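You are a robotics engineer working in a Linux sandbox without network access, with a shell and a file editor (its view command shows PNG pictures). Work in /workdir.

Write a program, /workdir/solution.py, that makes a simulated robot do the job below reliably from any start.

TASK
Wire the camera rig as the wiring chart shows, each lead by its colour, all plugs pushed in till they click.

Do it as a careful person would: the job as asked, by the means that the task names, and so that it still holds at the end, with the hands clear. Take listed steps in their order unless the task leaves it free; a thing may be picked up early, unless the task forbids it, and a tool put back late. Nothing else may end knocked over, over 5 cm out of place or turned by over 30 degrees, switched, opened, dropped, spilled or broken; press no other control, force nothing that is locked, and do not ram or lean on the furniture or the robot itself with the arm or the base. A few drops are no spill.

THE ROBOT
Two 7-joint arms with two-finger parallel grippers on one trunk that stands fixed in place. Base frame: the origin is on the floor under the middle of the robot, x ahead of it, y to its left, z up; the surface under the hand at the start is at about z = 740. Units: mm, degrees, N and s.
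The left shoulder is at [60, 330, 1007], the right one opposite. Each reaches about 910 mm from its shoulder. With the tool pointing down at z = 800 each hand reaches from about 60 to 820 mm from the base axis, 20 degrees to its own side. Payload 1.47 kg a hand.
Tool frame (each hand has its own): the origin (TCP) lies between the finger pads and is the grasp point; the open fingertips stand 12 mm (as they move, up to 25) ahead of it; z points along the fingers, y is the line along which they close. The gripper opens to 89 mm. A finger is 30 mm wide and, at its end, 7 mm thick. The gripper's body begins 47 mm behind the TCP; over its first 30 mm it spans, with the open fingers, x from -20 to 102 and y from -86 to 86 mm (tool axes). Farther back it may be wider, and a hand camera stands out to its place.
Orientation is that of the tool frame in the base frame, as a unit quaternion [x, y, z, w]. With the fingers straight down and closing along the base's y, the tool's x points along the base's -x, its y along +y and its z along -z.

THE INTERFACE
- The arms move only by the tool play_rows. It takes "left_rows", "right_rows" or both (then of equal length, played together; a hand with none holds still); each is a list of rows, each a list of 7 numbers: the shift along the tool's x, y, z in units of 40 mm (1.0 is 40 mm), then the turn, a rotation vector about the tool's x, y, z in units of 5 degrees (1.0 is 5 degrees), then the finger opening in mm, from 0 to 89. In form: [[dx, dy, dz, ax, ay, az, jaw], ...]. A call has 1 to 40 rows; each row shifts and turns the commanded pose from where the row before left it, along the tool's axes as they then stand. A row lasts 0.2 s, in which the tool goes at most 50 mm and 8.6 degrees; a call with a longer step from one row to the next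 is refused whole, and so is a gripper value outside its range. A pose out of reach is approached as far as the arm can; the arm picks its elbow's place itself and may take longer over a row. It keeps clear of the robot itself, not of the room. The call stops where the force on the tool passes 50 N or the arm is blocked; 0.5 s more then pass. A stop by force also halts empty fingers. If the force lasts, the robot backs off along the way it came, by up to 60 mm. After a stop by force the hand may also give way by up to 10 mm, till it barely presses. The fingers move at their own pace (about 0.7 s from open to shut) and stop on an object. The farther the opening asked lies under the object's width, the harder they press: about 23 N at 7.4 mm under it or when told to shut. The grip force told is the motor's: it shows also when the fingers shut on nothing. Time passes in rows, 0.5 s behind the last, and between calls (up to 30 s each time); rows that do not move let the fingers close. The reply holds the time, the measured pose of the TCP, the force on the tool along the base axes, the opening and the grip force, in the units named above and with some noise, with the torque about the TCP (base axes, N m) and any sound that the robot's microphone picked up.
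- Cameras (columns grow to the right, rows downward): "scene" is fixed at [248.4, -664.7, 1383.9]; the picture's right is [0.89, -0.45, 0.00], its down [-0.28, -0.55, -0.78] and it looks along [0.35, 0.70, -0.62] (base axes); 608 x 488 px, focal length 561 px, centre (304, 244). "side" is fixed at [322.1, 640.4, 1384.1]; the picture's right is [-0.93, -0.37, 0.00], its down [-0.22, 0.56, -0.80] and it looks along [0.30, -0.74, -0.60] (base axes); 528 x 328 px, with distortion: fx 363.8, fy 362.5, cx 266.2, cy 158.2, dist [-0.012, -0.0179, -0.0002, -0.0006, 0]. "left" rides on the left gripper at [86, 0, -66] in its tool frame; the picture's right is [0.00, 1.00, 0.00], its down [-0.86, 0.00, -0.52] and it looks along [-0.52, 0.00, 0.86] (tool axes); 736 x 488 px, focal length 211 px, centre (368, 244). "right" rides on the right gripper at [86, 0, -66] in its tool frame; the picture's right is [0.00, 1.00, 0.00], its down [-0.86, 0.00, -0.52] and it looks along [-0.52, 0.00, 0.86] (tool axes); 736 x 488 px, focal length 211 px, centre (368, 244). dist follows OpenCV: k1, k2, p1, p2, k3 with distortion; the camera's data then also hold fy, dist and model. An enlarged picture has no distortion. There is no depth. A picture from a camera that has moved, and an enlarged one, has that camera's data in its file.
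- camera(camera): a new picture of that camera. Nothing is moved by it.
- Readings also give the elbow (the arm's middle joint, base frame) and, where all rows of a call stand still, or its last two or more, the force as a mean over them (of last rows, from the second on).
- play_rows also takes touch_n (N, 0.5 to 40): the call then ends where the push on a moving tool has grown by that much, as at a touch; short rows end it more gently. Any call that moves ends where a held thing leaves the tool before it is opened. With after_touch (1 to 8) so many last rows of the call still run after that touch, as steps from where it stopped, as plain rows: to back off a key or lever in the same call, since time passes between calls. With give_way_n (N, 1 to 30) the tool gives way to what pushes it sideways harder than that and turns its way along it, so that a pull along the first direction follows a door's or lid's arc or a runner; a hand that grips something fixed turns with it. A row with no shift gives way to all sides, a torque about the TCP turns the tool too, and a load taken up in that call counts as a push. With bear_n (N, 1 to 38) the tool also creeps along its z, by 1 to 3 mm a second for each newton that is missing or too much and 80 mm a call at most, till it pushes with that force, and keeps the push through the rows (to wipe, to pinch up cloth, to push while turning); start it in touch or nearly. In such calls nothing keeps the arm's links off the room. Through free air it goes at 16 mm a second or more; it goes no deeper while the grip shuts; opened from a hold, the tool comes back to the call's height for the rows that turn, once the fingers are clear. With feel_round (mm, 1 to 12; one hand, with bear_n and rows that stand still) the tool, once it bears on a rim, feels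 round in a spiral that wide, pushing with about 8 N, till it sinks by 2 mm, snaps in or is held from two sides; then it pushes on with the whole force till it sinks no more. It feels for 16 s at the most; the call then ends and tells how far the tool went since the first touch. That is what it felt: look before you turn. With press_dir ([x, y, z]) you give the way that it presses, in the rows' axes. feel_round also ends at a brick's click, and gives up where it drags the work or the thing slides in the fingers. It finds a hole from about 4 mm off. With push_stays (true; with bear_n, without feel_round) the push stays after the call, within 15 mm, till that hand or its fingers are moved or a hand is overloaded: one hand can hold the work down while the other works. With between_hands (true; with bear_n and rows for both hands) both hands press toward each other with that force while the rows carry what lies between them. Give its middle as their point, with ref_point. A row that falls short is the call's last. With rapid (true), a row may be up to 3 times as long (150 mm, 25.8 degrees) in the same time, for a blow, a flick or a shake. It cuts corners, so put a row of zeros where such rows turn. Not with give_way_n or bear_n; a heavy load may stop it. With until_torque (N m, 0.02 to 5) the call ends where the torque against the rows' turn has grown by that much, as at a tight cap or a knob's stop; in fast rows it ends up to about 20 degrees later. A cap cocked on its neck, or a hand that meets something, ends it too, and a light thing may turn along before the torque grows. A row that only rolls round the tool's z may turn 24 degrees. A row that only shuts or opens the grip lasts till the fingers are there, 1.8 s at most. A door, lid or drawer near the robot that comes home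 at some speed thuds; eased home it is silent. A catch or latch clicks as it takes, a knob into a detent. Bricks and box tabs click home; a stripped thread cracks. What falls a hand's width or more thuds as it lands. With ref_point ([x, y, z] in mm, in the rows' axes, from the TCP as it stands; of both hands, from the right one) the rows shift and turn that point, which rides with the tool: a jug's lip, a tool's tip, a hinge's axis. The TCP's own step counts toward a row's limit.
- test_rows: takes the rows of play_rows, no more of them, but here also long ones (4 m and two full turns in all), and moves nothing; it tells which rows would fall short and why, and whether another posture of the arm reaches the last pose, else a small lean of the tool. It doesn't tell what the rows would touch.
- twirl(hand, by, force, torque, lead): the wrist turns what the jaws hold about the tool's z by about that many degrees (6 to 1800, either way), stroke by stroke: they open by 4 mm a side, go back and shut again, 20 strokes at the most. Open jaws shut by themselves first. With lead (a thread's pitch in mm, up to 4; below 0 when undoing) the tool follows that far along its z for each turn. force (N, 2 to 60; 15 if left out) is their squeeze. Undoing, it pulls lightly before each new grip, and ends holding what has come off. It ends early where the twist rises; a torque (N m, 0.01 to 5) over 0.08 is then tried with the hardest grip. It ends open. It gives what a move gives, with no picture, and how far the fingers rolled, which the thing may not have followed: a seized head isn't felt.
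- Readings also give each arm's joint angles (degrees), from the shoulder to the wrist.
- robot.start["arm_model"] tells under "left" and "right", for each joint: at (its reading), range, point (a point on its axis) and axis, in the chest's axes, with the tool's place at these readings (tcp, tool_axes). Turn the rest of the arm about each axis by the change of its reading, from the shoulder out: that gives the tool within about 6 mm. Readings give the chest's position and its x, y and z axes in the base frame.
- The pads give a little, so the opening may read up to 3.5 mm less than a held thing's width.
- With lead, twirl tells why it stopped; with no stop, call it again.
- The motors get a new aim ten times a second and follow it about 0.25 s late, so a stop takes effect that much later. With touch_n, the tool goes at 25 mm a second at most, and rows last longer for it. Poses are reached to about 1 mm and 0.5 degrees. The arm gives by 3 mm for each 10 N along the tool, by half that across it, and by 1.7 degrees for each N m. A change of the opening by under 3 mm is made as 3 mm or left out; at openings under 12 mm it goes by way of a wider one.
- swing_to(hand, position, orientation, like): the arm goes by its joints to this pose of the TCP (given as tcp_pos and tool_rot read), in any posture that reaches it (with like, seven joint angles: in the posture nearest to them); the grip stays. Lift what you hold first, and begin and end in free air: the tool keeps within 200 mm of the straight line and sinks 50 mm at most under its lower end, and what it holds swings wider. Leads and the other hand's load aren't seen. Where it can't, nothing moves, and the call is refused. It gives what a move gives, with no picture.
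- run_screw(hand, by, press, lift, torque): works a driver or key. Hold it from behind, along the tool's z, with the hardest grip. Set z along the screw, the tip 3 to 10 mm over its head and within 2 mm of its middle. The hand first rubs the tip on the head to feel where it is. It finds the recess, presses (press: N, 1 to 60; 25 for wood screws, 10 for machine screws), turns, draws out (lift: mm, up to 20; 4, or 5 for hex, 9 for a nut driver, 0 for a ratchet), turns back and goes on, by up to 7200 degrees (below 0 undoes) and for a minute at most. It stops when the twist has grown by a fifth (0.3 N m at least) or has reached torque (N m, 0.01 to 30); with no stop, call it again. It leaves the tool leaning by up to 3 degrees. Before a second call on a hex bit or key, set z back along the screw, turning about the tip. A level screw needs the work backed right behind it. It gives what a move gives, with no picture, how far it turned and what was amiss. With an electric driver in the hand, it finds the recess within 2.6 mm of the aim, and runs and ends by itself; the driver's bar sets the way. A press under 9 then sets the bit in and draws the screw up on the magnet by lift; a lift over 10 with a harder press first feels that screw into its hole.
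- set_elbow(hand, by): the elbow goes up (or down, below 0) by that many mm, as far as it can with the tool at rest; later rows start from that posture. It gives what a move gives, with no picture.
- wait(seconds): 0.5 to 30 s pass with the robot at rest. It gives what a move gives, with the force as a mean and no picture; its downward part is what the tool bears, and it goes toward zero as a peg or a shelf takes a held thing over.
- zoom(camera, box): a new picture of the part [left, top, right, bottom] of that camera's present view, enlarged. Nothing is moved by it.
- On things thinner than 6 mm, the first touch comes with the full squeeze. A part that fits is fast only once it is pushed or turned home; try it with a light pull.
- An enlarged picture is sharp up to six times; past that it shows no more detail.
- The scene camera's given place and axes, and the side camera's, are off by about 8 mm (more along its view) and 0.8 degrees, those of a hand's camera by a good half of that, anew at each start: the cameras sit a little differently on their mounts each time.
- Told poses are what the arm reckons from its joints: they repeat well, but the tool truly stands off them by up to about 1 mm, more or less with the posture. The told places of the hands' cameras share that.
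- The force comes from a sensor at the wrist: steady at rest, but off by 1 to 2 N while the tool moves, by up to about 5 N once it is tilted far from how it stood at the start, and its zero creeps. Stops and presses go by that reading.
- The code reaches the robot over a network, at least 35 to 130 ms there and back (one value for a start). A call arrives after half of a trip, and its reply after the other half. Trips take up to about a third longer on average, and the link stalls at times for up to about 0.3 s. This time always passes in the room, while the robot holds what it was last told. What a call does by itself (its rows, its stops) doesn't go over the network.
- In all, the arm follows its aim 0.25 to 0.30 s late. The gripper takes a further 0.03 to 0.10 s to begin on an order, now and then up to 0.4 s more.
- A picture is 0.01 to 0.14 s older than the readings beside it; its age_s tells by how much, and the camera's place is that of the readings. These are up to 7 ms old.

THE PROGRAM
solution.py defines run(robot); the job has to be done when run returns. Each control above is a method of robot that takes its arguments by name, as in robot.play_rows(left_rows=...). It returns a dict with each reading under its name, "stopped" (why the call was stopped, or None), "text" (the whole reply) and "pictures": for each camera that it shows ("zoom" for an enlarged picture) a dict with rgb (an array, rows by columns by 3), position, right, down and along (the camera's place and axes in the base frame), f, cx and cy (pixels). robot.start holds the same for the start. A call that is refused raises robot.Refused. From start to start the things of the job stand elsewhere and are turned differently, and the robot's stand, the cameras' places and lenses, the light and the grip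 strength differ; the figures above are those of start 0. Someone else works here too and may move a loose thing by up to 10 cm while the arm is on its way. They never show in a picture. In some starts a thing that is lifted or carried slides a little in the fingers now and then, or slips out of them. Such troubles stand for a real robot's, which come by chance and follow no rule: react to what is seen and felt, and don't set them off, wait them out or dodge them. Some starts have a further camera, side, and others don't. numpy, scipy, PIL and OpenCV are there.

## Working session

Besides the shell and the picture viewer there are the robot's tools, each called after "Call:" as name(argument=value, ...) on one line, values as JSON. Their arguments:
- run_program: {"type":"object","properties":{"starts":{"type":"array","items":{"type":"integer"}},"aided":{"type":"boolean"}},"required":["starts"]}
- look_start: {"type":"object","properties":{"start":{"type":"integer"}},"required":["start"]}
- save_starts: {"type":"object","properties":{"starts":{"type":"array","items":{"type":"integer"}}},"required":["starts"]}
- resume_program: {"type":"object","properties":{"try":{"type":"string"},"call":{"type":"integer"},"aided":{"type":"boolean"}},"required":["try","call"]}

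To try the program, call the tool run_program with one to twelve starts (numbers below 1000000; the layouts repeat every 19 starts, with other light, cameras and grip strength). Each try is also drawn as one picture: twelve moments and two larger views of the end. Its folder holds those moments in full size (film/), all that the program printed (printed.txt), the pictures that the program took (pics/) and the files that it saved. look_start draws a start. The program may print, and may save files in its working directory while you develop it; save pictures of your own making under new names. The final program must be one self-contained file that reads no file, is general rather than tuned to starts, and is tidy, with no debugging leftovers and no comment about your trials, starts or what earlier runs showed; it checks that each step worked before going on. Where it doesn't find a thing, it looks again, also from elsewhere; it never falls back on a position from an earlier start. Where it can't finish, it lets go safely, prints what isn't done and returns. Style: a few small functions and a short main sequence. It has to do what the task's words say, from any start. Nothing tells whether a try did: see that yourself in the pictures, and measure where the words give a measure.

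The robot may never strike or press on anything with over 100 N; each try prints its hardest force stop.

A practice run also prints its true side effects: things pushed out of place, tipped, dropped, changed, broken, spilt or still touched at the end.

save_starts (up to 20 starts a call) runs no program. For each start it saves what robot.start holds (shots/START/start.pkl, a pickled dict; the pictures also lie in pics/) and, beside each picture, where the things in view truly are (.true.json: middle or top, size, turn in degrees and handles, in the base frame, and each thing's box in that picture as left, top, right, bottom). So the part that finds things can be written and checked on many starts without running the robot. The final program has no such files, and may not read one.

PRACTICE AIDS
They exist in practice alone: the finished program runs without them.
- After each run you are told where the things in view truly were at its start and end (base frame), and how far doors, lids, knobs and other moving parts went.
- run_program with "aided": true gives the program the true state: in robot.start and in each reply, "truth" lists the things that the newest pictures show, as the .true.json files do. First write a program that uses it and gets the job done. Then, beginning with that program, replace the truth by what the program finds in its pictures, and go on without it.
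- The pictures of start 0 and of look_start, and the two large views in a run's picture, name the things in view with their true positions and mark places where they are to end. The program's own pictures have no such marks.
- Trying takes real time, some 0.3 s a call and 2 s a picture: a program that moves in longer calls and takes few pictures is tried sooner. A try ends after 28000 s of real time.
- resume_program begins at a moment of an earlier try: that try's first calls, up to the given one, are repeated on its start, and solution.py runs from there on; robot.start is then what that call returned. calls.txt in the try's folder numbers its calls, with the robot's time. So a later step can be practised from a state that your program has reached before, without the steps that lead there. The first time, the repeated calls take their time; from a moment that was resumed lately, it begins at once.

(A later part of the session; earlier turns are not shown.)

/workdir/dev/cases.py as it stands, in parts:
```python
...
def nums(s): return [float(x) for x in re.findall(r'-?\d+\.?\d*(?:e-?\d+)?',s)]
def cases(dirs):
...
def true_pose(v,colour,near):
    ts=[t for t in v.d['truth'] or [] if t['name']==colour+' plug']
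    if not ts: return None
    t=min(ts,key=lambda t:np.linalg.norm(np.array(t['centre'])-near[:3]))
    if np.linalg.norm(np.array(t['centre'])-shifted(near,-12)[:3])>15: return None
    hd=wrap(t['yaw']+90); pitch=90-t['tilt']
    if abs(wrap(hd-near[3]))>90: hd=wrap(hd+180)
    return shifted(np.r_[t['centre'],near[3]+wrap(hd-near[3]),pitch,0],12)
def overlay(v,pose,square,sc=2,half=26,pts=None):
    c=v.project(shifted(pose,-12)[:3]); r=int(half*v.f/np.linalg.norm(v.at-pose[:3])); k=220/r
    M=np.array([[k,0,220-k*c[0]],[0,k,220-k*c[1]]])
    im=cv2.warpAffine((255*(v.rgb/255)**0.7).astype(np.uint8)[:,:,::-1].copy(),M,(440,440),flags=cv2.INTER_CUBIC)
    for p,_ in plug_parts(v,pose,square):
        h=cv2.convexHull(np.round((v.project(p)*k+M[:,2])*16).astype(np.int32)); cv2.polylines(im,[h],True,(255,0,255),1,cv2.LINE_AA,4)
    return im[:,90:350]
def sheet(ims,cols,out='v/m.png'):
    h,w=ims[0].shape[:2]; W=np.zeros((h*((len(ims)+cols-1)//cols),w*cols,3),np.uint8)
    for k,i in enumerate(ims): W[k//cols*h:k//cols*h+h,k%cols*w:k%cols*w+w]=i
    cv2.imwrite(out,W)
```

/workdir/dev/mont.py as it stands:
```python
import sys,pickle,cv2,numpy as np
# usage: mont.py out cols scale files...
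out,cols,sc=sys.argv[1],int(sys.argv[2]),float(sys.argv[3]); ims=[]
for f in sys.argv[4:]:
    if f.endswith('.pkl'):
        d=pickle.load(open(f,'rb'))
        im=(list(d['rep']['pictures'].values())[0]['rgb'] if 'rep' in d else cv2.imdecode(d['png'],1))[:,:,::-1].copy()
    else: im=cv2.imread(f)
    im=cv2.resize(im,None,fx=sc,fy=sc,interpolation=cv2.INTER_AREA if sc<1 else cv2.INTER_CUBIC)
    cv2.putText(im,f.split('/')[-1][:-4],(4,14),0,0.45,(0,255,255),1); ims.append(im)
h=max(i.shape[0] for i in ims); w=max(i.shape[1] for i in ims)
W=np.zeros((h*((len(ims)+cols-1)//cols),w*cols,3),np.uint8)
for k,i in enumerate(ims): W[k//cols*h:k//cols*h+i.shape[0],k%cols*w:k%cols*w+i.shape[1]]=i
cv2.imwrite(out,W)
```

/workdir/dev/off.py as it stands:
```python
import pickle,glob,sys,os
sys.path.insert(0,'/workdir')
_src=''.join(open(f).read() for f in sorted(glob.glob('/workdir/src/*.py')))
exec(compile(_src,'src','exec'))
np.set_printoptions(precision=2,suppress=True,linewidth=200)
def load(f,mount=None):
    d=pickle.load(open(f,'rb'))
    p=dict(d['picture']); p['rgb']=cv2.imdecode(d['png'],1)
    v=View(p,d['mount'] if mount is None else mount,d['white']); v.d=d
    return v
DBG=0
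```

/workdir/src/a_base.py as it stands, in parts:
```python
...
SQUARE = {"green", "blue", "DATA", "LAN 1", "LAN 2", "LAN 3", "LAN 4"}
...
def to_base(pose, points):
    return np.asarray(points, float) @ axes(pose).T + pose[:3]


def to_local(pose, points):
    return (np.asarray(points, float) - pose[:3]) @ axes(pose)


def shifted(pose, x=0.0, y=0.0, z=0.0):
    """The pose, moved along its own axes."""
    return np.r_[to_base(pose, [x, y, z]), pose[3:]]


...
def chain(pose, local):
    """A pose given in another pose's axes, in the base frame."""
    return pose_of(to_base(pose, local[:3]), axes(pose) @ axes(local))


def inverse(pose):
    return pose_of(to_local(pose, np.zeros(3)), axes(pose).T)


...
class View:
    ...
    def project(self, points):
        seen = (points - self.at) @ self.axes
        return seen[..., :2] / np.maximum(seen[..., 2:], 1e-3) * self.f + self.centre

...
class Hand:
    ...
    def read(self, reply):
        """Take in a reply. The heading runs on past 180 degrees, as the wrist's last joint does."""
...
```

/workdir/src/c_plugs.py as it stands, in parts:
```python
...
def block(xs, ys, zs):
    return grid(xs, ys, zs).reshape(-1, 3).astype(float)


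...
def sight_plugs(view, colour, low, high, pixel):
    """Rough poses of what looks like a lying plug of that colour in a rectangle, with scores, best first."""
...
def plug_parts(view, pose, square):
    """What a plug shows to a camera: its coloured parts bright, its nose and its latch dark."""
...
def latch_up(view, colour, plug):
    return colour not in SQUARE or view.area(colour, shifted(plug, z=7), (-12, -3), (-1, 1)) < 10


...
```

View /workdir/v/m.png

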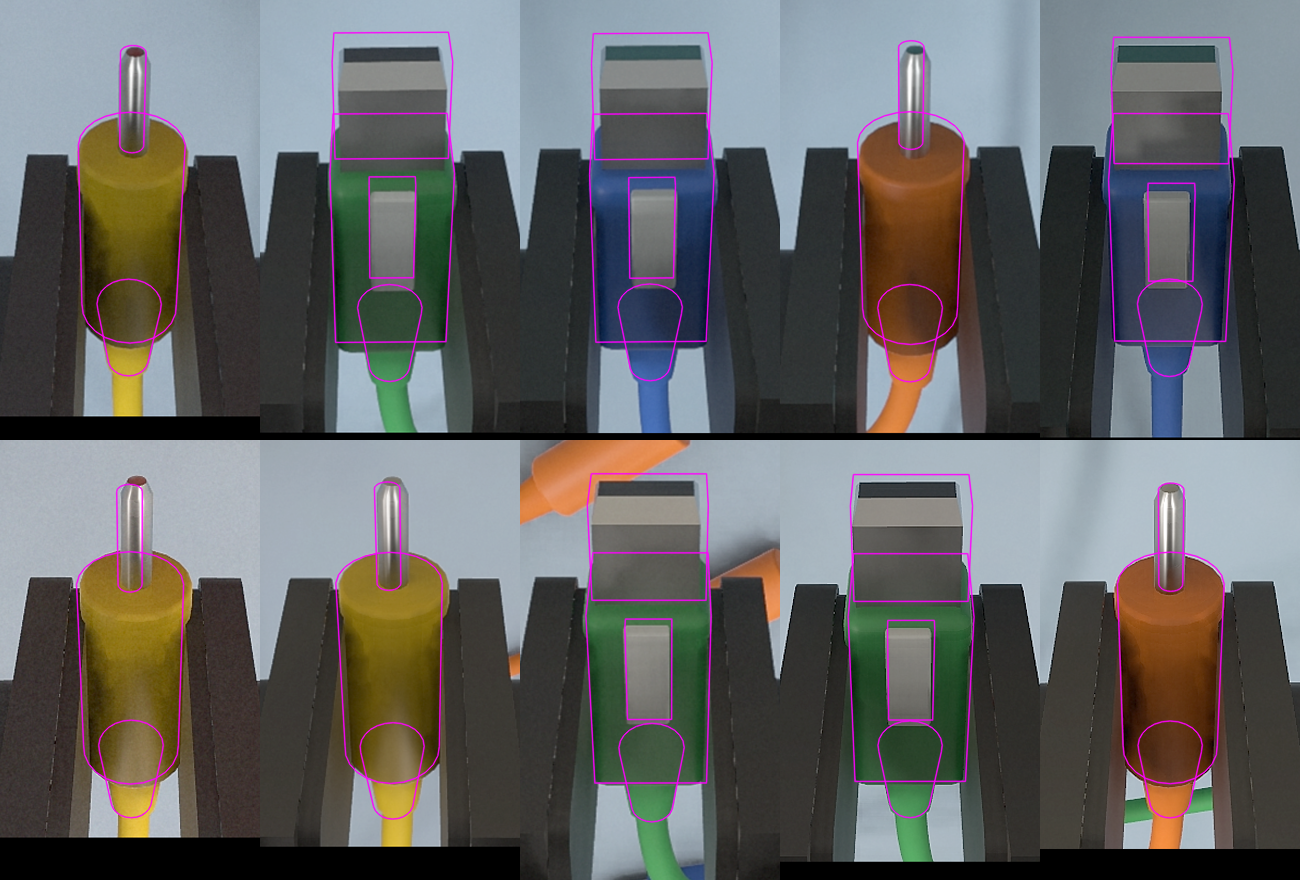

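```bash
cd /workdir && cat > dev/edge.py <<'E'
def rod(*rings):
    turn = np.radians(np.arange(0, 360, 15))
    return np.array([[x, r * np.cos(a), r * np.sin(a)] for x, r in rings for a in turn])
def bar(*rings):
    return np.vstack([block([x], [-y, y], [-z, z]) for x, y, z in rings])
PAR = dict(br0=2.8, br1=4.25, bx=-38, r=6.5, rb=-27.0, rn=1.8, rt=1.1, rtx=11.0, rtip=13.0, rc=0.4,
           sw=7.3, sh=5.9, sb=-27.0, sc=0.6, nw=6.2, nh=3.2, ntx=10.5, tw=5.4, th=2.0, stip=13.0, l0=-14.5, l1=-1.0, lw=2.6, lh=7.4, lb=5.9)
def setmodel(p):
    global BOOT, BODY, NOSE, LATCH
    BOOT = rod((p['bx'], p['br0']), (-27, p['br1']))
    c = p['rc']; s = p['sc']
    BODY = {False: rod((p['rb'], p['r']-c), (p['rb']+c, p['r']), (-c, p['r']), (0, p['r']-c)),
            True: bar((p['sb'], p['sw']-s, p['sh']-s), *[(x, p['sw']-a, p['sh']-b) for x in (p['sb']+s, -s) for a, b in ((0, s), (s, 0))], (0, p['sw']-s, p['sh']-s))}
    NOSE = {False: rod((0, p['rn']), (p['rtx'], p['rn']), (p['rtip'], p['rt'])),
            True: bar((0, p['nw'], p['nh']), (p['ntx'], p['nw'], p['nh']), (p['stip'], p['tw'], p['th']))}
    LATCH = block([p['l0'], p['l1']], [-p['lw'], p['lw']], [p['lb'], p['lh']])
setmodel(PAR)

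def fingers(view):
    if view.d['width'] > 18 or view.d['args'][1].get('zoom') != 4: return []
    w = view.d['width'] / 2 - 1.2
    return [to_base(view.d['pose'], block([-15, 15], [s * w, s * 15], [-25, 10])) for s in (-1, 1)]

def outline(view, pose, square, covers):
    parts = [points for points, _ in plug_parts(view, pose, square)]
    labels = np.zeros(view.rgb.shape[:2], np.uint8)
    for label, points in enumerate(parts + covers, 1):
        cv2.fillConvexPoly(labels, cv2.convexHull(np.round(view.project(points)).astype(np.int32)), label)
    scale = view.f / np.linalg.norm(view.at - pose[:3])
    places, normals = [], []
    for label, points in enumerate(parts, 1):
        ring = cv2.convexHull(view.project(points).astype(np.float32), returnPoints=False).ravel()
        ring = points[np.r_[ring, ring[0]]]
        steps = np.diff(view.project(ring), axis=0)
        lengths = np.linalg.norm(steps, axis=1)
        ends = np.r_[0, np.cumsum(lengths)]
        at = np.arange(0.3 * scale, ends[-1], 0.7 * scale)
        place = np.array([np.interp(at, ends, c) for c in ring.T]).T
        normal = (steps[:, ::-1] * [1, -1] / lengths[:, None])[np.searchsorted(ends, at) - 1]
        seen = cv2.remap(labels, (view.project(place) - 1.5 * normal)[None].astype(np.float32), None, cv2.INTER_NEAREST)[0] == label
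        places.append(place[seen]); normals.append(normal[seen])
    return to_local(pose, np.vstack(places)), np.vstack(normals), scale

def edges(view, pose, square, covers, reach):
    if 'log' not in view.maps: view.maps['log'] = cv2.GaussianBlur(np.log(view.rgb + 12), (0, 0), 1.0)
    local, normals, scale = outline(view, pose, square, covers)
    t = np.linspace(-2 * reach, 2 * reach, 41)
    start = view.project(to_base(pose, local))
    pixels = start[:, None] + normals[:, None] * t[:, None] * scale
    profile = cv2.remap(view.maps['log'], pixels.astype(np.float32), None, cv2.INTER_LINEAR)
    slope = np.linalg.norm(np.gradient(profile, t, axis=1), axis=2)
    best = (slope * np.exp(-0.5 * (t / reach) ** 2)).argmax(1)
    near = np.abs(t - t[best, None]) < 2.5 / scale
    w = np.maximum(slope * near - 0.6 * (slope * near).max(1, keepdims=True), 0) + 1e-9
    off = (w * t).sum(1) / w.sum(1)
    strength = np.minimum((slope * near).max(1) / scale / 0.04, 1)
    return local, normals / scale, start + normals * off[:, None] * scale, strength, off

def sharpen(views, square, pose, guess, leeway, reaches=(1.5, 1.0, 0.7, 0.5, 0.4)):
    leeway = np.array(leeway, float)
    for reach in reaches:
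        found = [(view, *edges(view, pose, square, fingers(view), reach)) for view in views]
        def misses(p):
            return np.concatenate([((v.project(to_base(p, l)) - q) * n).sum(1) * s for v, l, n, q, s, _ in found] + [0.3 * (p - guess) / leeway])
        pose = least_squares(misses, pose, loss='cauchy', f_scale=reach / 3, max_nfev=12).x
    offs = np.concatenate([f[5] for f in found]); st = np.concatenate([f[4] for f in found])
    return pose, np.mean((np.abs(offs) < 0.3) & (st > 0.5))
E
cat > dev/t_edge.py <<'E'
exec(open('dev/off.py').read()); exec(open('dev/cases.py').read()); exec(open('dev/edge.py').read())
import time
H,P=cases(sorted(glob.glob('runs/009_*')))
ims=[];R={}
t0=time.time()
for f,c,held,seen in H:
    v=load(f); hp=v.d['pose']; g=chain(hp,held); T=true_pose(v,c,g)
    start=chain(hp,seen) if 0 else g
    p,q=sharpen([v],c in SQUARE,start,g,[5,3,5,5,15,10 if c in SQUARE else .01],(2.5,1.5,1.0,0.7,0.5,0.4))
    l=chain(inverse(hp),p); tl=chain(inverse(hp),T)
    R.setdefault(c in SQUARE,[]).append(np.r_[l-tl,q])
    if abs(l[4]-tl[4])>3.5 : print(f[9:],c,l,tl,round(q,2)); ims.append(overlay(v,p,c in SQUARE))
print(time.time()-t0)
for k,r in R.items(): r=np.array(r); print(k,np.median(r,0),1.48*np.median(np.abs(r-np.median(r,0)),0))
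sheet(ims[:10],5)
E
python3 dev/t_edge.py
```

```text
start3/v056.pkl green [ 14.51  -0.88 -23.7    0.79  16.72  -0.99] [ 18.25   0.26 -19.29   0.54  11.66  -0.  ] 0.89
start4/v054.pkl green [ 19.88   0.47 -25.59  -0.12   2.36   0.56] [ 20.04  -0.18 -23.77   0.35  -1.34  -0.23] 0.86
3.3886990547180176
False [-0.19  0.39  0.27  0.02  1.52  0.    0.93] [0.84 0.88 0.81 0.6  0.51 0.17 0.02]
True [-2.09  0.41 -1.84  0.27  2.17  0.15  0.84] [0.91 0.75 1.47 0.4  0.49 0.52 0.02]
```

View /workdir/v/m.png

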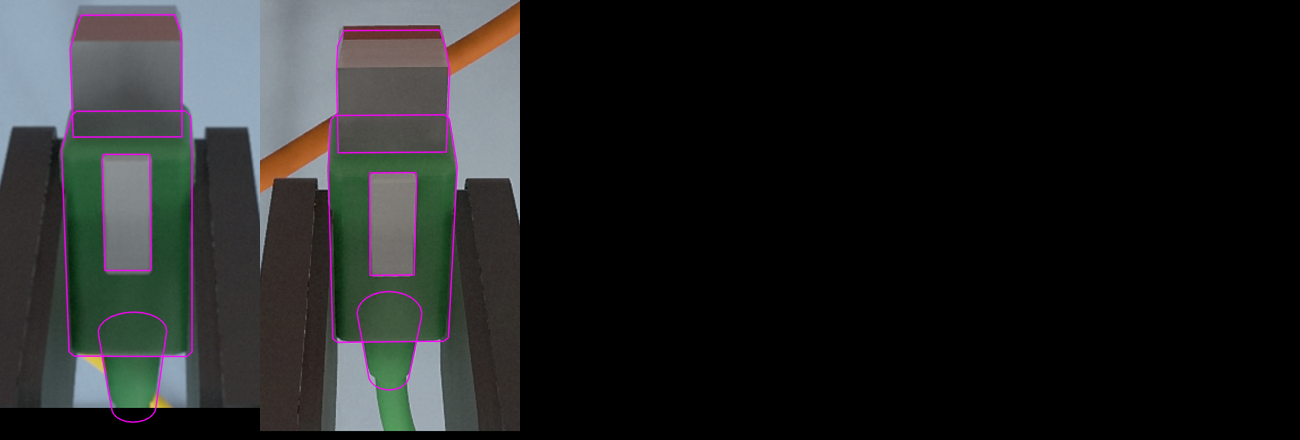

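```bash
cd /workdir && cat > dev/cal.py <<'E'
exec(open('dev/off.py').read()); exec(open('dev/cases.py').read()); exec(open('dev/edge.py').read())
cv2.setNumThreads(1)
sq=sys.argv[1]=='1'
H,P=cases(sorted(glob.glob('runs/009_*')))
D=[]
for f,c,held,seen in [h for h in H if (h[1] in SQUARE)==sq][::2]:
    v=load(f); g=chain(v.d['pose'],held); T=true_pose(v,c,g)
    D.append([[v],T,T.copy()])
for f1,f2,c,ins,pk in [h for h in P if (h[2] in SQUARE)==sq][::4]:
    vs=[load(f1),load(f2)]; T=true_pose(vs[1],c,pk)
    if T is not None: D.append([vs,T,T.copy()])
lee=[1,1,1,1,0.5,5 if sq else .01]
for d in D: d[2],q=sharpen(d[0],sq,d[2],d[1],lee); d.append(q)
D=[d for d in D if d[3]>0.6]; print(len(D),flush=True)
def cost(p,keep=False):
    setmodel(p); tot=0
    for d in D:
        found=[(v,*edges(v,d[2],sq,fingers(v),0.45)) for v in d[0]]
        def mis(x): return np.concatenate([((v.project(to_base(x,l))-q)*n).sum(1) for v,l,n,q,s,_ in found])
        s=np.concatenate([f[4] for f in found]); e=mis(d[2])
        J=np.array([(mis(d[2]+k*1e-3)-e)/1e-3 for k in np.eye(6)]).T
        x=np.zeros(6); L=0.25/np.array(lee)
        for _ in range(3):
            r=e+J@x; w=s/np.sqrt(1+(r/0.2)**2)
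            x=np.linalg.lstsq(np.r_[J*w[:,None],np.diag(L)],np.r_[-e*w,L*(d[1]-d[2])],rcond=None)[0]
        r=e+J@x
        tot+=np.mean(s*0.04*np.log1p((r/0.2)**2)+(1-s)*0.06)*100*len(d[0])+np.sum((L*(d[2]+x-d[1]))**2)
        if keep: d[2]=d[2]+x
    return tot
keys=['sw','sh','sb','sc','nw','nh','ntx','tw','th','stip','l0','l1','lw','lh','lb','bx','br0','br1'] if sq else ['r','rb','rn','rt','rtx','rtip','rc','bx','br0','br1']
p=dict(PAR)
for st in (0.4,0.3,0.2,0.15,0.1,0.1):
    best=cost(p,True); best=cost(p)
    for k in keys:
        for sg in (1,-1):
            moved=False
            while True:
                t=dict(p); t[k]=round(p[k]+sg*st,2); c=cost(t)
                if c<best: p,best,moved=t,c,True
                else: break
            if moved: break
    print(st,round(best,1),{k:p[k] for k in keys},flush=True)
E
(OMP_NUM_THREADS=1 python3 dev/cal.py 0 > v/cal0.txt 2>&1 &  OMP_NUM_THREADS=1 python3 dev/cal.py 1 > v/cal1.txt 2>&1; wait); cat v/cal0.txt v/cal1.txt
```

```text
46
0.4 162.0 {'r': 6.5, 'rb': -27.4, 'rn': 1.8, 'rt': 1.5, 'rtx': 11.0, 'rtip': 13.0, 'rc': 0.4, 'bx': -38, 'br0': 2.8, 'br1': 4.25}
0.3 155.7 {'r': 6.5, 'rb': -27.7, 'rn': 1.8, 'rt': 1.5, 'rtx': 11.0, 'rtip': 13.0, 'rc': 0.7, 'bx': -38, 'br0': 2.8, 'br1': 4.25}
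0.2 141.7 {'r': 6.3, 'rb': -28.1, 'rn': 1.8, 'rt': 1.1, 'rtx': 11.2, 'rtip': 13.0, 'rc': 0.7, 'bx': -38, 'br0': 2.8, 'br1': 4.25}
0.15 137.8 {'r': 6.3, 'rb': -27.95, 'rn': 1.8, 'rt': 1.1, 'rtx': 11.35, 'rtip': 13.0, 'rc': 0.55, 'bx': -38, 'br0': 2.8, 'br1': 4.25}
0.1 137.2 {'r': 6.3, 'rb': -27.85, 'rn': 1.8, 'rt': 1.2, 'rtx': 11.55, 'rtip': 13.0, 'rc': 0.45, 'bx': -38, 'br0': 2.8, 'br1': 4.25}
0.1 136.3 {'r': 6.3, 'rb': -27.75, 'rn': 1.8, 'rt': 1.2, 'rtx': 11.55, 'rtip': 13.1, 'rc': 0.45, 'bx': -38, 'br0': 2.8, 'br1': 4.25}
44
0.4 139.3 {'sw': 7.3, 'sh': 5.9, 'sb': -27.4, 'sc': 1.0, 'nw': 5.8, 'nh': 3.6, 'ntx': 10.9, 'tw': 5.0, 'th': 2.0, 'stip': 13.0, 'l0': -14.5, 'l1': -1.0, 'lw': 2.6, 'lh': 7.4, 'lb': 5.9, 'bx': -37.6, 'br0': 2.8, 'br1': 4.25}
0.3 129.3 {'sw': 7.3, 'sh': 5.9, 'sb': -27.7, 'sc': 1.3, 'nw': 5.8, 'nh': 3.6, 'ntx': 10.6, 'tw': 5.0, 'th': 2.0, 'stip': 13.0, 'l0': -14.8, 'l1': -1.0, 'lw': 2.6, 'lh': 7.1, 'lb': 5.9, 'bx': -37.6, 'br0': 2.8, 'br1': 4.55}
0.2 113.3 {'sw': 7.3, 'sh': 6.1, 'sb': -27.7, 'sc': 1.3, 'nw': 6.0, 'nh': 3.6, 'ntx': 9.8, 'tw': 5.2, 'th': 2.2, 'stip': 13.0, 'l0': -15.0, 'l1': -1.0, 'lw': 2.6, 'lh': 7.1, 'lb': 5.9, 'bx': -37.8, 'br0': 2.8, 'br1': 4.35}
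0.15 102.9 {'sw': 7.15, 'sh': 6.25, 'sb': -27.85, 'sc': 1.45, 'nw': 6.0, 'nh': 3.45, 'ntx': 9.95, 'tw': 5.2, 'th': 2.35, 'stip': 13.0, 'l0': -15.0, 'l1': -0.85, 'lw': 2.6, 'lh': 7.1, 'lb': 6.05, 'bx': -37.8, 'br0': 2.8, 'br1': 4.5}
0.1 98.2 {'sw': 7.25, 'sh': 6.25, 'sb': -27.85, 'sc': 1.45, 'nw': 6.0, 'nh': 3.45, 'ntx': 10.05, 'tw': 5.2, 'th': 2.45, 'stip': 13.0, 'l0': -15.0, 'l1': -0.85, 'lw': 2.6, 'lh': 7.2, 'lb': 6.05, 'bx': -37.9, 'br0': 2.8, 'br1': 4.5}
0.1 97.0 {'sw': 7.25, 'sh': 6.25, 'sb': -27.95, 'sc': 1.45, 'nw': 6.0, 'nh': 3.45, 'ntx': 10.15, 'tw': 5.2, 'th': 2.45, 'stip': 13.0, 'l0': -15.0, 'l1': -0.85, 'lw': 2.6, 'lh': 7.2, 'lb': 6.05, 'bx': -38.0, 'br0': 2.8, 'br1': 4.5}
```

```bash
cd /workdir && python3 - <<'E'
s=open('dev/edge.py').read()
s=s.replace("setmodel(PAR)\n","""PAR.update(r=6.3, rb=-27.9, rn=1.8, rt=1.2, rtx=11.5, rtip=13, rc=0.45, br1=4.4, sw=7.25, sh=6.25, sb=-28, sc=1.4, nw=6, nh=3.5, ntx=10, tw=5.2, th=2.5, l0=-15, l1=-0.9, lh=7.2, lb=6.1)
setmodel(PAR)
""")
open('dev/edge.py','w').write(s)
E
sed -i 's/>3.5 :/>1.6 or abs(l[5])>2.5 or q<0.75:/' dev/t_edge.py; python3 dev/t_edge.py
cat > dev/t_edge2.py <<'E'
exec(open('dev/off.py').read()); exec(open('dev/cases.py').read()); exec(open('dev/edge.py').read())
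H,P=cases(sorted(glob.glob('runs/009_*')))
ims=[];R={}
for f1,f2,c,ins,pk in P:
    vs=[load(f1),load(f2)]; T=true_pose(vs[1],c,pk)
    if T is None: print('no truth',f2); continue
    p,q=sharpen(vs,c in SQUARE,pk,pk,[10,10,10,20,20,10 if c in SQUARE else .01],(1.5,1.0,0.7,0.5,0.4))
    e=np.r_[to_local(T,p[:3]),(p-T)[3:]]
    R.setdefault(c in SQUARE,[]).append(np.r_[e,q])
    if abs(e[4])>2.5 or abs(e[2])>2.5 or q<0.7 or abs(T[4])>4 or abs(p[5])>4: print(f2[9:],c,'true pitch',T[4],'colour',pk[4],'err',e,round(q,2))
    if abs(e[4])>2.5 or q<0.7: ims+=[overlay(v,p,c in SQUARE) for v in vs]
for k,r in R.items(): r=np.array(r); print(k,np.median(r,0),1.48*np.median(np.abs(r-np.median(r,0)),0))
sheet(ims[:12],6,'v/m2.png')
E
python3 dev/t_edge2.py
```

```text
start0/v059.pkl orange [ 17.2   -0.4  -19.25  -0.31   1.16   0.  ] [ 18.06   0.1  -19.76  -0.12  -0.46   0.12] 0.99
start3/v045.pkl green [ 17.5   -0.51 -22.71   0.32   0.73   3.94] [ 19.15   0.2  -21.12   0.    -0.31  -0.  ] 0.95
start4/v026.pkl yellow [ 15.16  -0.45 -23.19  -2.62   3.84  -0.  ] [ 16.9    0.29 -20.     0.11   0.    -0.11] 0.7
start4/v054.pkl green [ 20.98   0.49 -24.4   -0.01   0.43   0.48] [ 20.04  -0.18 -23.77   0.35  -1.34  -0.23] 0.96
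start7/v028.pkl green [ 16.86   1.28 -24.27   0.39   0.36  18.86] [ 17.85   0.49 -24.87  -0.34   0.89   0.  ] 0.95
start7/v032.pkl green [ 18.51   0.68 -22.57   0.93   0.3   -5.78] [ 19.1    0.18 -22.9    0.23   0.    -0.23] 0.97
start8/v088.pkl orange [ 17.38  -0.95 -19.41  -2.21   0.88  -0.01] [ 18.73   0.54 -18.28   0.11   0.23   0.  ] 0.66
start9/v028.pkl green [ 16.78   0.47 -23.79   0.23   0.55   6.09] [ 18.56  -0.09 -22.24  -0.23   0.12   0.23] 0.92
3.2302002906799316
False [-0.06  0.39  0.52 -0.06  0.47  0.    0.97] [1.06 0.9  0.84 0.55 0.45 0.17 0.01]
True [-0.91  0.43 -0.62  0.22  0.37  0.2   0.97] [0.61 0.76 1.11 0.38 0.29 0.48 0.01]
start0/v020.pkl yellow true pitch 0.0 colour 1.5 err [-0.44 -0.96 -0.55  0.14  0.72  0.  ] 0.69
start0/v024.pkl green true pitch 0.0 colour -1.3 err [ 0.76  0.19  2.64 -0.43 -0.83 -0.39] 0.9
start0/v040.pkl green true pitch 12.0 colour 7.4 err [ 0.39  0.19  0.13  0.29 -1.24 -0.73] 0.86
start10/v020.pkl yellow true pitch 0.0 colour 4.3 err [-1.68 -0.   -1.82 -0.09  3.85 -0.  ] 0.81
start11/v060.pkl orange true pitch 11.0 colour 9.1 err [ 0.12 -0.49  0.69 -6.26  1.76  0.  ] 0.75
start11/v076.pkl orange true pitch 1.0 colour 3.0 err [-0.1  -0.12 -0.73 -5.64  3.87  0.  ] 0.71
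start12/v016.pkl yellow true pitch 0.0 colour 3.2 err [ 0.85  0.75 -1.31 -0.47  2.99  0.  ] 0.78
start12/v020.pkl yellow true pitch 0.0 colour 3.2 err [ 0.32  0.85 -2.38 -0.38  4.67  0.  ] 0.71
start12/v040.pkl blue true pitch 0.0 colour 1.6 err [ 0.39  1.17  0.33 -0.03  0.99 -0.89] 0.62
start12/v048.pkl orange true pitch 0.0 colour 3.1 err [ 0.29  0.8  -2.33  0.09  3.6   0.  ] 0.78
start12/v052.pkl orange true pitch 0.0 colour 3.6 err [ 1.06  0.79 -2.74 -0.48  3.1   0.  ] 0.78
start12/v067.pkl orange true pitch 22.0 colour 11.1 err [ 1.04 -0.23 -0.06  4.11 -0.4   0.  ] 0.89
start12/v070.pkl orange true pitch 23.0 colour 10.7 err [ 1.34 -0.75  0.71  0.77  1.29  0.  ] 0.86
start12/v073.pkl orange true pitch 23.0 colour 11.1 err [ 1.09 -1.36  1.88  0.5  -0.99  0.  ] 0.85
start12/v076.pkl orange true pitch 22.0 colour 11.9 err [ 1.39 -1.64  0.49 -2.28  0.84  0.  ] 0.84
start12/v079.pkl orange true pitch 26.0 colour 10.6 err [ 1.44 -1.57  0.72 -2.15 -1.51 -0.  ] 0.86
start2/v033.pkl yellow true pitch 0.0 colour 1.3 err [ 0.13  0.2  -1.64  0.65  2.77 -0.  ] 0.74
start2/v069.pkl yellow true pitch 0.0 colour 1.8 err [-0.32  0.4  -1.62 -0.28  2.76 -0.  ] 0.72
start3/v033.pkl yellow true pitch 10.0 colour 9.0 err [ 0.51 -0.56  0.62  3.   -3.49 -0.  ] 0.65
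start3/v037.pkl yellow true pitch 4.0 colour 6.6 err [ 0.62 -0.92 -1.82  0.63  2.59 -0.  ] 0.73
start3/v040.pkl yellow true pitch 10.0 colour 8.8 err [ 0.38 -0.7   0.07  2.22 -4.41 -0.  ] 0.73
start3/v044.pkl green true pitch 0.0 colour 0.6 err [ 0.36  0.46  0.61 -0.72 -1.32 -4.72] 0.71
start3/v052.pkl green true pitch 12.0 colour 8.3 err [ 0.55  1.03  0.37  0.31 -2.89  0.33] 0.78
start3/v055.pkl green true pitch 12.0 colour 8.7 err [ 0.96  0.71 -0.9   0.21  0.39 -1.92] 0.89
start3/v077.pkl orange true pitch 0.0 colour 3.2 err [ 0.55 -0.98 -3.02  0.03  2.91 -0.  ] 0.76
start4/v033.pkl yellow true pitch 0.0 colour 1.7 err [ 0.65  2.38 -0.51 -0.05  2.85  0.  ] 0.76
start4/v038.pkl green true pitch 0.0 colour 4.9 err [ 0.   -0.91 -6.95 -0.36  5.8   1.66] 0.53
start4/v071.pkl orange true pitch -1.0 colour 2.7 err [ 0.5  -0.28  1.22 -0.59 -0.84 -0.  ] 0.64
start5/v046.pkl blue true pitch 0.0 colour -0.4 err [ 1.53  0.48  0.24 -0.14 -1.09  0.62] 0.63
start5/v050.pkl orange true pitch 0.0 colour 1.7 err [ 0.14 -0.02 -4.21 -0.29  3.24 -0.  ] 0.68
start5/v055.pkl orange true pitch 0.0 colour 1.9 err [-0.58  0.03 -2.73 -0.01  3.89 -0.  ] 0.78
start6/v024.pkl yellow true pitch 0.0 colour 1.1 err [-1.33 -0.19  5.83  0.04 -0.53 -0.  ] 0.67
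start6/v027.pkl yellow true pitch 7.0 colour 8.8 err [-1.17 -0.1   2.38  0.76 -2.89  0.  ] 0.72
start6/v040.pkl green true pitch 0.0 colour 1.2 err [ 0.84 -0.61  4.25  0.39  0.39  0.17] 0.65
start6/v050.pkl blue true pitch 0.0 colour -0.8 err [ 0.43 -0.02  4.01  0.53 -0.17 -0.42] 0.87
start6/v054.pkl blue true pitch 0.0 colour -1.1 err [ 0.95  0.05  3.92  0.43 -0.42 -0.35] 0.93
start6/v058.pkl blue true pitch 0.0 colour -0.1 err [ 0.43 -0.11  3.15  0.15 -0.21 -0.2 ] 0.84
start6/v073.pkl yellow true pitch 9.0 colour 8.0 err [-1.13  0.15  0.69  2.6   1.72 -0.  ] 0.77
start6/v079.pkl green true pitch 0.0 colour -1.6 err [-0.87  1.05  2.96 -0.5  -1.65 -0.07] 0.88
start7/v023.pkl yellow true pitch 0.0 colour 2.3 err [-1.07 -0.14 -1.15 -0.1  -0.6  -0.  ] 0.69
start7/v031.pkl green true pitch 0.0 colour 2.1 err [-0.02 -0.1   1.41  0.24  0.34  0.25] 0.55
start7/v037.pkl green true pitch 9.0 colour 6.9 err [ 1.62  0.78  0.01  1.01 -2.4   4.56] 0.82
start7/v045.pkl blue true pitch 0.0 colour 0.3 err [ 0.27  0.95  2.28  0.21  0.2  -0.7 ] 0.67
start7/v060.pkl blue true pitch 0.0 colour 0.8 err [ 0.6   0.57  2.28  0.34 -0.98 -1.9 ] 0.64
start7/v068.pkl orange true pitch 0.0 colour 0.6 err [-0.13  0.06 -0.19  0.23  2.75  0.  ] 0.67
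start8/v042.pkl green true pitch 6.0 colour 4.8 err [ 0.65  0.6  -0.66  0.58  0.6  -0.71] 0.88
start8/v083.pkl orange true pitch 0.0 colour 2.7 err [-0.76 -0.91 -2.4   0.25  2.53 -0.  ] 0.82
start9/v031.pkl green true pitch 10.0 colour 6.8 err [ 0.66 -1.04  1.45 -0.06  0.32 -0.76] 0.81
start9/v037.pkl green true pitch 0.0 colour 0.9 err [ 1.84  0.69  1.    0.66 -0.32 -1.8 ] 0.64
start9/v043.pkl blue true pitch 0.0 colour 0.7 err [ 0.88  1.86  1.4  -0.26 -0.19 -0.86] 0.69
start9/v097.pkl orange true pitch 0.0 colour 2.2 err [ 1.51 -0.23 -0.47  0.14 -0.32 -0.  ] 0.53
False [-0.2  -0.21 -0.56  0.08  0.83 -0.    0.76] [0.84 0.9  1.48 0.51 1.68 0.   0.04]
True [ 0.5   0.42  1.13  0.05 -0.21 -0.62  0.83] [0.66 0.88 0.96 0.43 0.69 0.66 0.1 ]
```

```bash
cd /workdir && python3 - <<'E'
import pickle,glob
f=sorted(glob.glob('shots/*/start.pkl'))[0]; d=pickle.load(open(f,'rb'))
m=d['arm_model']['left']
print(m if not isinstance(m,dict) else {k:v for k,v in m.items()})
E
echo; grep -h SHORT runs/009_start*/log.txt | awk '{ $1="";$2="";$3=""; print}' | tr -d '[]' | awk '{ if ($11>4||$11<-4||$8>6||$8<-6||$9>6||$9<-6) print}' | cut -c1-120 | head -30; echo; grep -h "stop=st" runs/009_start*/log.txt | grep -v "snap" | tr -d '[],' | awk '$7>830 || ($5<655 && $7>790)' | cut -c1-130
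```

```text
{'at': [52.03, -19.22, -14.3, 115.51, -4.71, 83.16, -140.93], 'range': [[-175.0, 175.0], [-116.0, 118.0], [-175.0, 175.0], [-3.0, 181.0], [-175.0, 175.0], [-95.0, 178.0], [-175.0, 175.0]], 'point': [[60.0, 330.0, 0.0], [60.0, 330.0, 0.0], [0.6, 406.0, 276.7], [40.4, 376.2, 293.4], [315.6, 161.1, 329.4], [315.6, 161.1, 329.4], [374.7, 113.2, 232.5]], 'axis': [[0.0, 0.0, -1.0], [0.7883, 0.6153, 0.0], [0.2026, -0.2595, -0.9442], [0.6204, 0.7801, -0.0813], [-0.7711, 0.6256, 0.1187], [0.63, 0.7766, 0.0001], [-0.0003, 0.0001, 1.0]], 'slides': [False, False, False, False, False, False, False], 'tcp': [374.7, 113.1, 82.7], 'tool_axes': [[-1.0, -0.0002, -0.0003], [-0.0002, 1.0, -0.0001], [0.0003, -0.0001, -1.0]]}

   left  692.1 -47.2 876.9 -165.5 0. 0.  -7.5 -2. -2.7 -0.8 5.5 -0.3
   left  677.7 -74.9 869.2 -125.5 20. 0.   2. 11.5 1.9 -16.6 -5.9 -0.1
   left 689.8 140.2 811.2 0.4 -9.9 -0.1 -9.9 -0.3 -1.3 0.1 1.3 -0. 
   left 495.5 45.4 865. 145.5 0.2 0.   3.2 0.7 2.2 -14.5 0. 0.4
   left 496.3 44.9 790.9 145.4 0. 0.   2.2 2.3 73.1 -14.1 0.6 0.5
   left 496.8 45.5 809.2 141.9 0.1 0.1  1.2 2.7 51.7 -10.5 0.3 0.9
   left 496.7 45.8 808.4 141.9 0.1 0.3  1.4 4. 50.1 -10. 0.8 1. 
   left 496.7 46.2 807.8 142. 0.2 0.3  0.8 5. 47.3 -9.6 0.7 0.9
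   left 496.6 46.5 807. 142.1 0.2 0.3  1.3 4.8 46.2 -9.1 0.5 1.4
   left 496.3 44.9 772.9 145.4 0. 0.   0.8 8.1 76.8 -12.4 1.2 1.9
   left  693.9 -49.1 878.9 -165. 0. 0.  -7.9 -0.5 -3.7 -0.4 5.5 0.2
   left  680.6 -76.8 870.8 -125. 20. 0.   0.7 13.1 1.5 -17.9 -6.3 0.1
   left 692.6 343.2 807.2 -0.2 -4.4 -0.1 -12. -0. -1.5 0.3 1.1 0.1
   left 692.1 99.8 805.6 0.1 -6. 0.3 -10. 0.1 -1.9 -0.1 0.7 0.1
   left 694.4 206.2 810.2 0.3 0.1 0.1 -10.4 0.4 -2.2 -0.3 1.6 0.1
   left 686.2 205.8 865. -0. 1.7 -0.1  7.9 -0.1 13.3 0.1 -2.2 -0.1
   left  692.6 -45.9 877.5 -165.1 0. 0.  -7.1 -0.5 -3.4 -0.1 4.8 0.2
   left  678.6 -74.2 869.9 -125.1 20. 0.   1.7 10.9 1.9 -15.6 -5.8 0.2
   left 684.7 293. 798.4 0.1 -8. 0.3 -9.8 0.3 -5.3 0. 1.1 0. 
   left 689. 50.1 803.9 0.2 -10.4 -0.1 -11.7 -0.4 -3. 0.2 1.3 0.6

    call 102 t=155.6 left 669.6 91.4 834.8 F=0.1 0.0 0.5 heard=None stop=stopped in row 1 (left hand): the held t
    call 378 t=644.2 right 654.6 -266.1 816.4 F=-0.9 -0.7 3.1 heard=None stop=stopped in row 3 (right hand): the force
    call 507 t=869.6 right 653.2 -265.8 817.2 F=-0.5 -0.5 2.3 heard=None stop=stopped in row 7 (right hand): the force
    call 508 t=870.9 right 652.7 -266.0 816.7 F=-1.0 0.1 2.9 heard=None stop=stopped in row 3 (right hand): the force
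    call 363 t=595.0 left 625.4 46.7 800.5 F=2.0 0.6 -3.1 heard=None stop=stopped in row 1 (left hand): the force 
    call 364 t=596.2 left 621.7 44.8 800.7 F=-0.3 -0.4 -0.1 heard=None stop=stopped in row 1 (left hand): the force 
    call 588 t=843.2 left 621.8 98.6 799.7 F=5.0 0.8 -2.6 heard=None stop=stopped in row 1 (left hand): the force 
    call 589 t=844.6 left 620.7 94.8 800.9 F=5.1 1.3 -2.6 heard=None stop=stopped in row 1 (left hand): the force 
    call 241 t=403.6 right 463.5 -10.7 801.7 F=3.9 -0.3 0.3 heard=None stop=stopped in row 3 (right hand): the force
    call 242 t=405.1 right 456.6 -9.2 802.7 F=-1.1 0.4 0.4 heard=pop stop=stopped in row 1 (right hand): the force
```

```bash
cd /workdir && cat > dev/t_edge3.py <<'E'
exec(open('dev/off.py').read()); exec(open('dev/cases.py').read()); exec(open('dev/edge.py').read())
ims=[];R={}
for d in sorted(glob.glob('runs/009_*')):
    L=open(d+'/log.txt').read().split('\n')
    for i,l in enumerate(L):
        if ' == ' in l:
            c=l.split()[2]; rough=np.array(nums(l.split('[')[1])[:6])
            f=d+'/v%s.pkl'%[re.match(r'  \[v(\d+)\]',x) for x in L[i:] if x.startswith('  [v')][0][1]
            v=load(f); mid=shifted(rough,-13)[:3]
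            for sc,g in sight_plugs(v,c,mid[:2]-20,mid[:2]+20,0.8)[:1]:
                p,q=sharpen([v],c in SQUARE,g,g,[5,5,1,10,3,3 if c in SQUARE else .01],(2.5,1.5,1.0,0.7,0.5))
                T=true_pose(v,c,p)
                if T is None: print(f[9:],c,'NO TRUTH',round(sc,2),round(q,2),p); continue
                e=np.r_[to_local(T,p[:3]),(p-T)[3:]]
                R.setdefault(c in SQUARE,[]).append(np.r_[e,q,sc])
                lu=latch_up(v,c,p)
                if np.abs(e[:2]).max()>2.5 or abs(e[3])>3 or q<0.55 or not lu:
                    print(f[9:],c,'pitch',T[4],'err',e,round(sc,2),round(q,2),lu); ims.append(overlay(v,p,c in SQUARE,half=32))
for k,r in R.items(): r=np.array(r); print(k,len(r),np.median(r,0),1.48*np.median(np.abs(r-np.median(r,0)),0))
sheet(ims[:12],6,'v/m2.png')
E
python3 dev/t_edge3.py
```

```text
start11/v040.pkl blue pitch 0.0 err [-6.9   0.9  -3.08 -0.06 -1.89  2.07] 1.23 0.44 True
start11/v059.pkl orange pitch 11.0 err [ 0.19 -0.44  0.08 -6.23  2.98  0.  ] 1.38 0.74 True
start11/v071.pkl orange pitch 9.0 err [ -0.53  -2.95   0.58 -20.45   2.4    0.  ] 1.32 0.73 True
start11/v075.pkl orange pitch 1.0 err [-0.09 -0.06 -1.17 -5.64  4.59  0.  ] 1.32 0.75 True
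start12/v037.pkl blue pitch 0.0 err [-0.1   1.11  1.97  0.57 -7.78  0.4 ] 1.27 0.55 True
start12/v055.pkl orange NO TRUTH 0.82 0.65 [693.09  44.46 745.13  -3.71   0.09  -0.  ]
start12/v061.pkl yellow pitch -1.0 err [ 2.15 -2.23 -6.89 -3.64 24.86 -0.  ] 1.34 0.59 True
start12/v064.pkl orange pitch 22.0 err [ 1.26 -1.17  0.82  3.17  1.22  0.  ] 1.39 0.91 True
start12/v066.pkl orange pitch 22.0 err [ 0.94 -0.28  0.21  4.22 -0.86 -0.  ] 1.33 0.89 True
start3/v072.pkl orange pitch 0.0 err [-4.64 -0.39 -1.82  0.05 15.59 -0.  ] 0.99 0.49 True
start3/v080.pkl orange pitch 0.0 err [10.67 -0.22 -0.44  2.8   2.97  0.  ] 0.73 0.46 True
start3/v082.pkl orange pitch 0.0 err [10.21 -0.25 -1.42  2.77  8.47 -0.  ] 0.76 0.48 True
start3/v086.pkl blue NO TRUTH 0.95 0.34 [690.95 -66.24 740.88   0.67  -1.01 -81.56]
start3/v092.pkl orange pitch 0.0 err [10.65 -0.69 -0.46  1.33  3.95 -0.  ] 0.73 0.46 True
start3/v094.pkl orange pitch 0.0 err [12.39 -0.87 -3.36  0.6   1.83  0.  ] 0.73 0.42 True
start4/v040.pkl green pitch 0.0 err [-2.54  1.28 -1.65 -0.36  2.09 -0.29] 1.22 0.9 True
start4/v048.pkl green pitch 0.0 err [-2.84  0.87 -1.54 -0.54  0.85 -0.4 ] 1.22 0.89 True
start4/v052.pkl green pitch 0.0 err [-2.87  1.61 -1.58 -0.47  1.86  0.2 ] 1.33 0.92 True
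start4/v064.pkl orange pitch 14.0 err [ 0.85  4.59  3.34 10.7  -8.07 -0.  ] 1.31 0.7 True
start4/v070.pkl orange pitch -1.0 err [ 2.81 -0.3  -3.57 -0.34 13.84 -0.  ] 1.35 0.61 True
start4/v086.pkl orange pitch 0.0 err [ 0.61  2.08  0.14 -0.08  2.1   0.  ] 1.28 0.55 True
start6/v064.pkl orange pitch 0.0 err [-1.34 -3.   -3.01  0.03  2.85 -0.  ] 1.23 0.75 True
start8/v071.pkl orange pitch -4.0 err [ -3.86   0.21 -11.89  -3.18  28.71   0.  ] 1.36 0.63 True
False 139 [-0.2  -0.18 -1.2   0.07  2.51 -0.    0.75  1.27] [0.86 0.75 1.84 0.54 1.51 0.   0.04 0.08]
True 89 [ 0.19  0.36 -0.03  0.05  0.99 -0.4   0.87  1.26] [0.88 0.89 2.35 0.44 1.61 0.41 0.07 0.06]
```

```bash
cd /workdir && g(){ awk -v c="^c$2 == " '/\[v/{last=$1} $0~c{print last; p=1} p&&/\[v/{print $1; exit}' runs/009_start$1/log.txt | tr -d '[]' | sed "s#^#runs/009_start$1/#; s#\$#.pkl#"; }; python3 dev/mont.py v/m.png 4 0.52 $(g 3 569) $(g 2 392) $(g 5 445) $(g 9 646) $(g 11 131) $(g 9 104) $(g 4 235) $(g 6 299)
```

```text
(no output)
```

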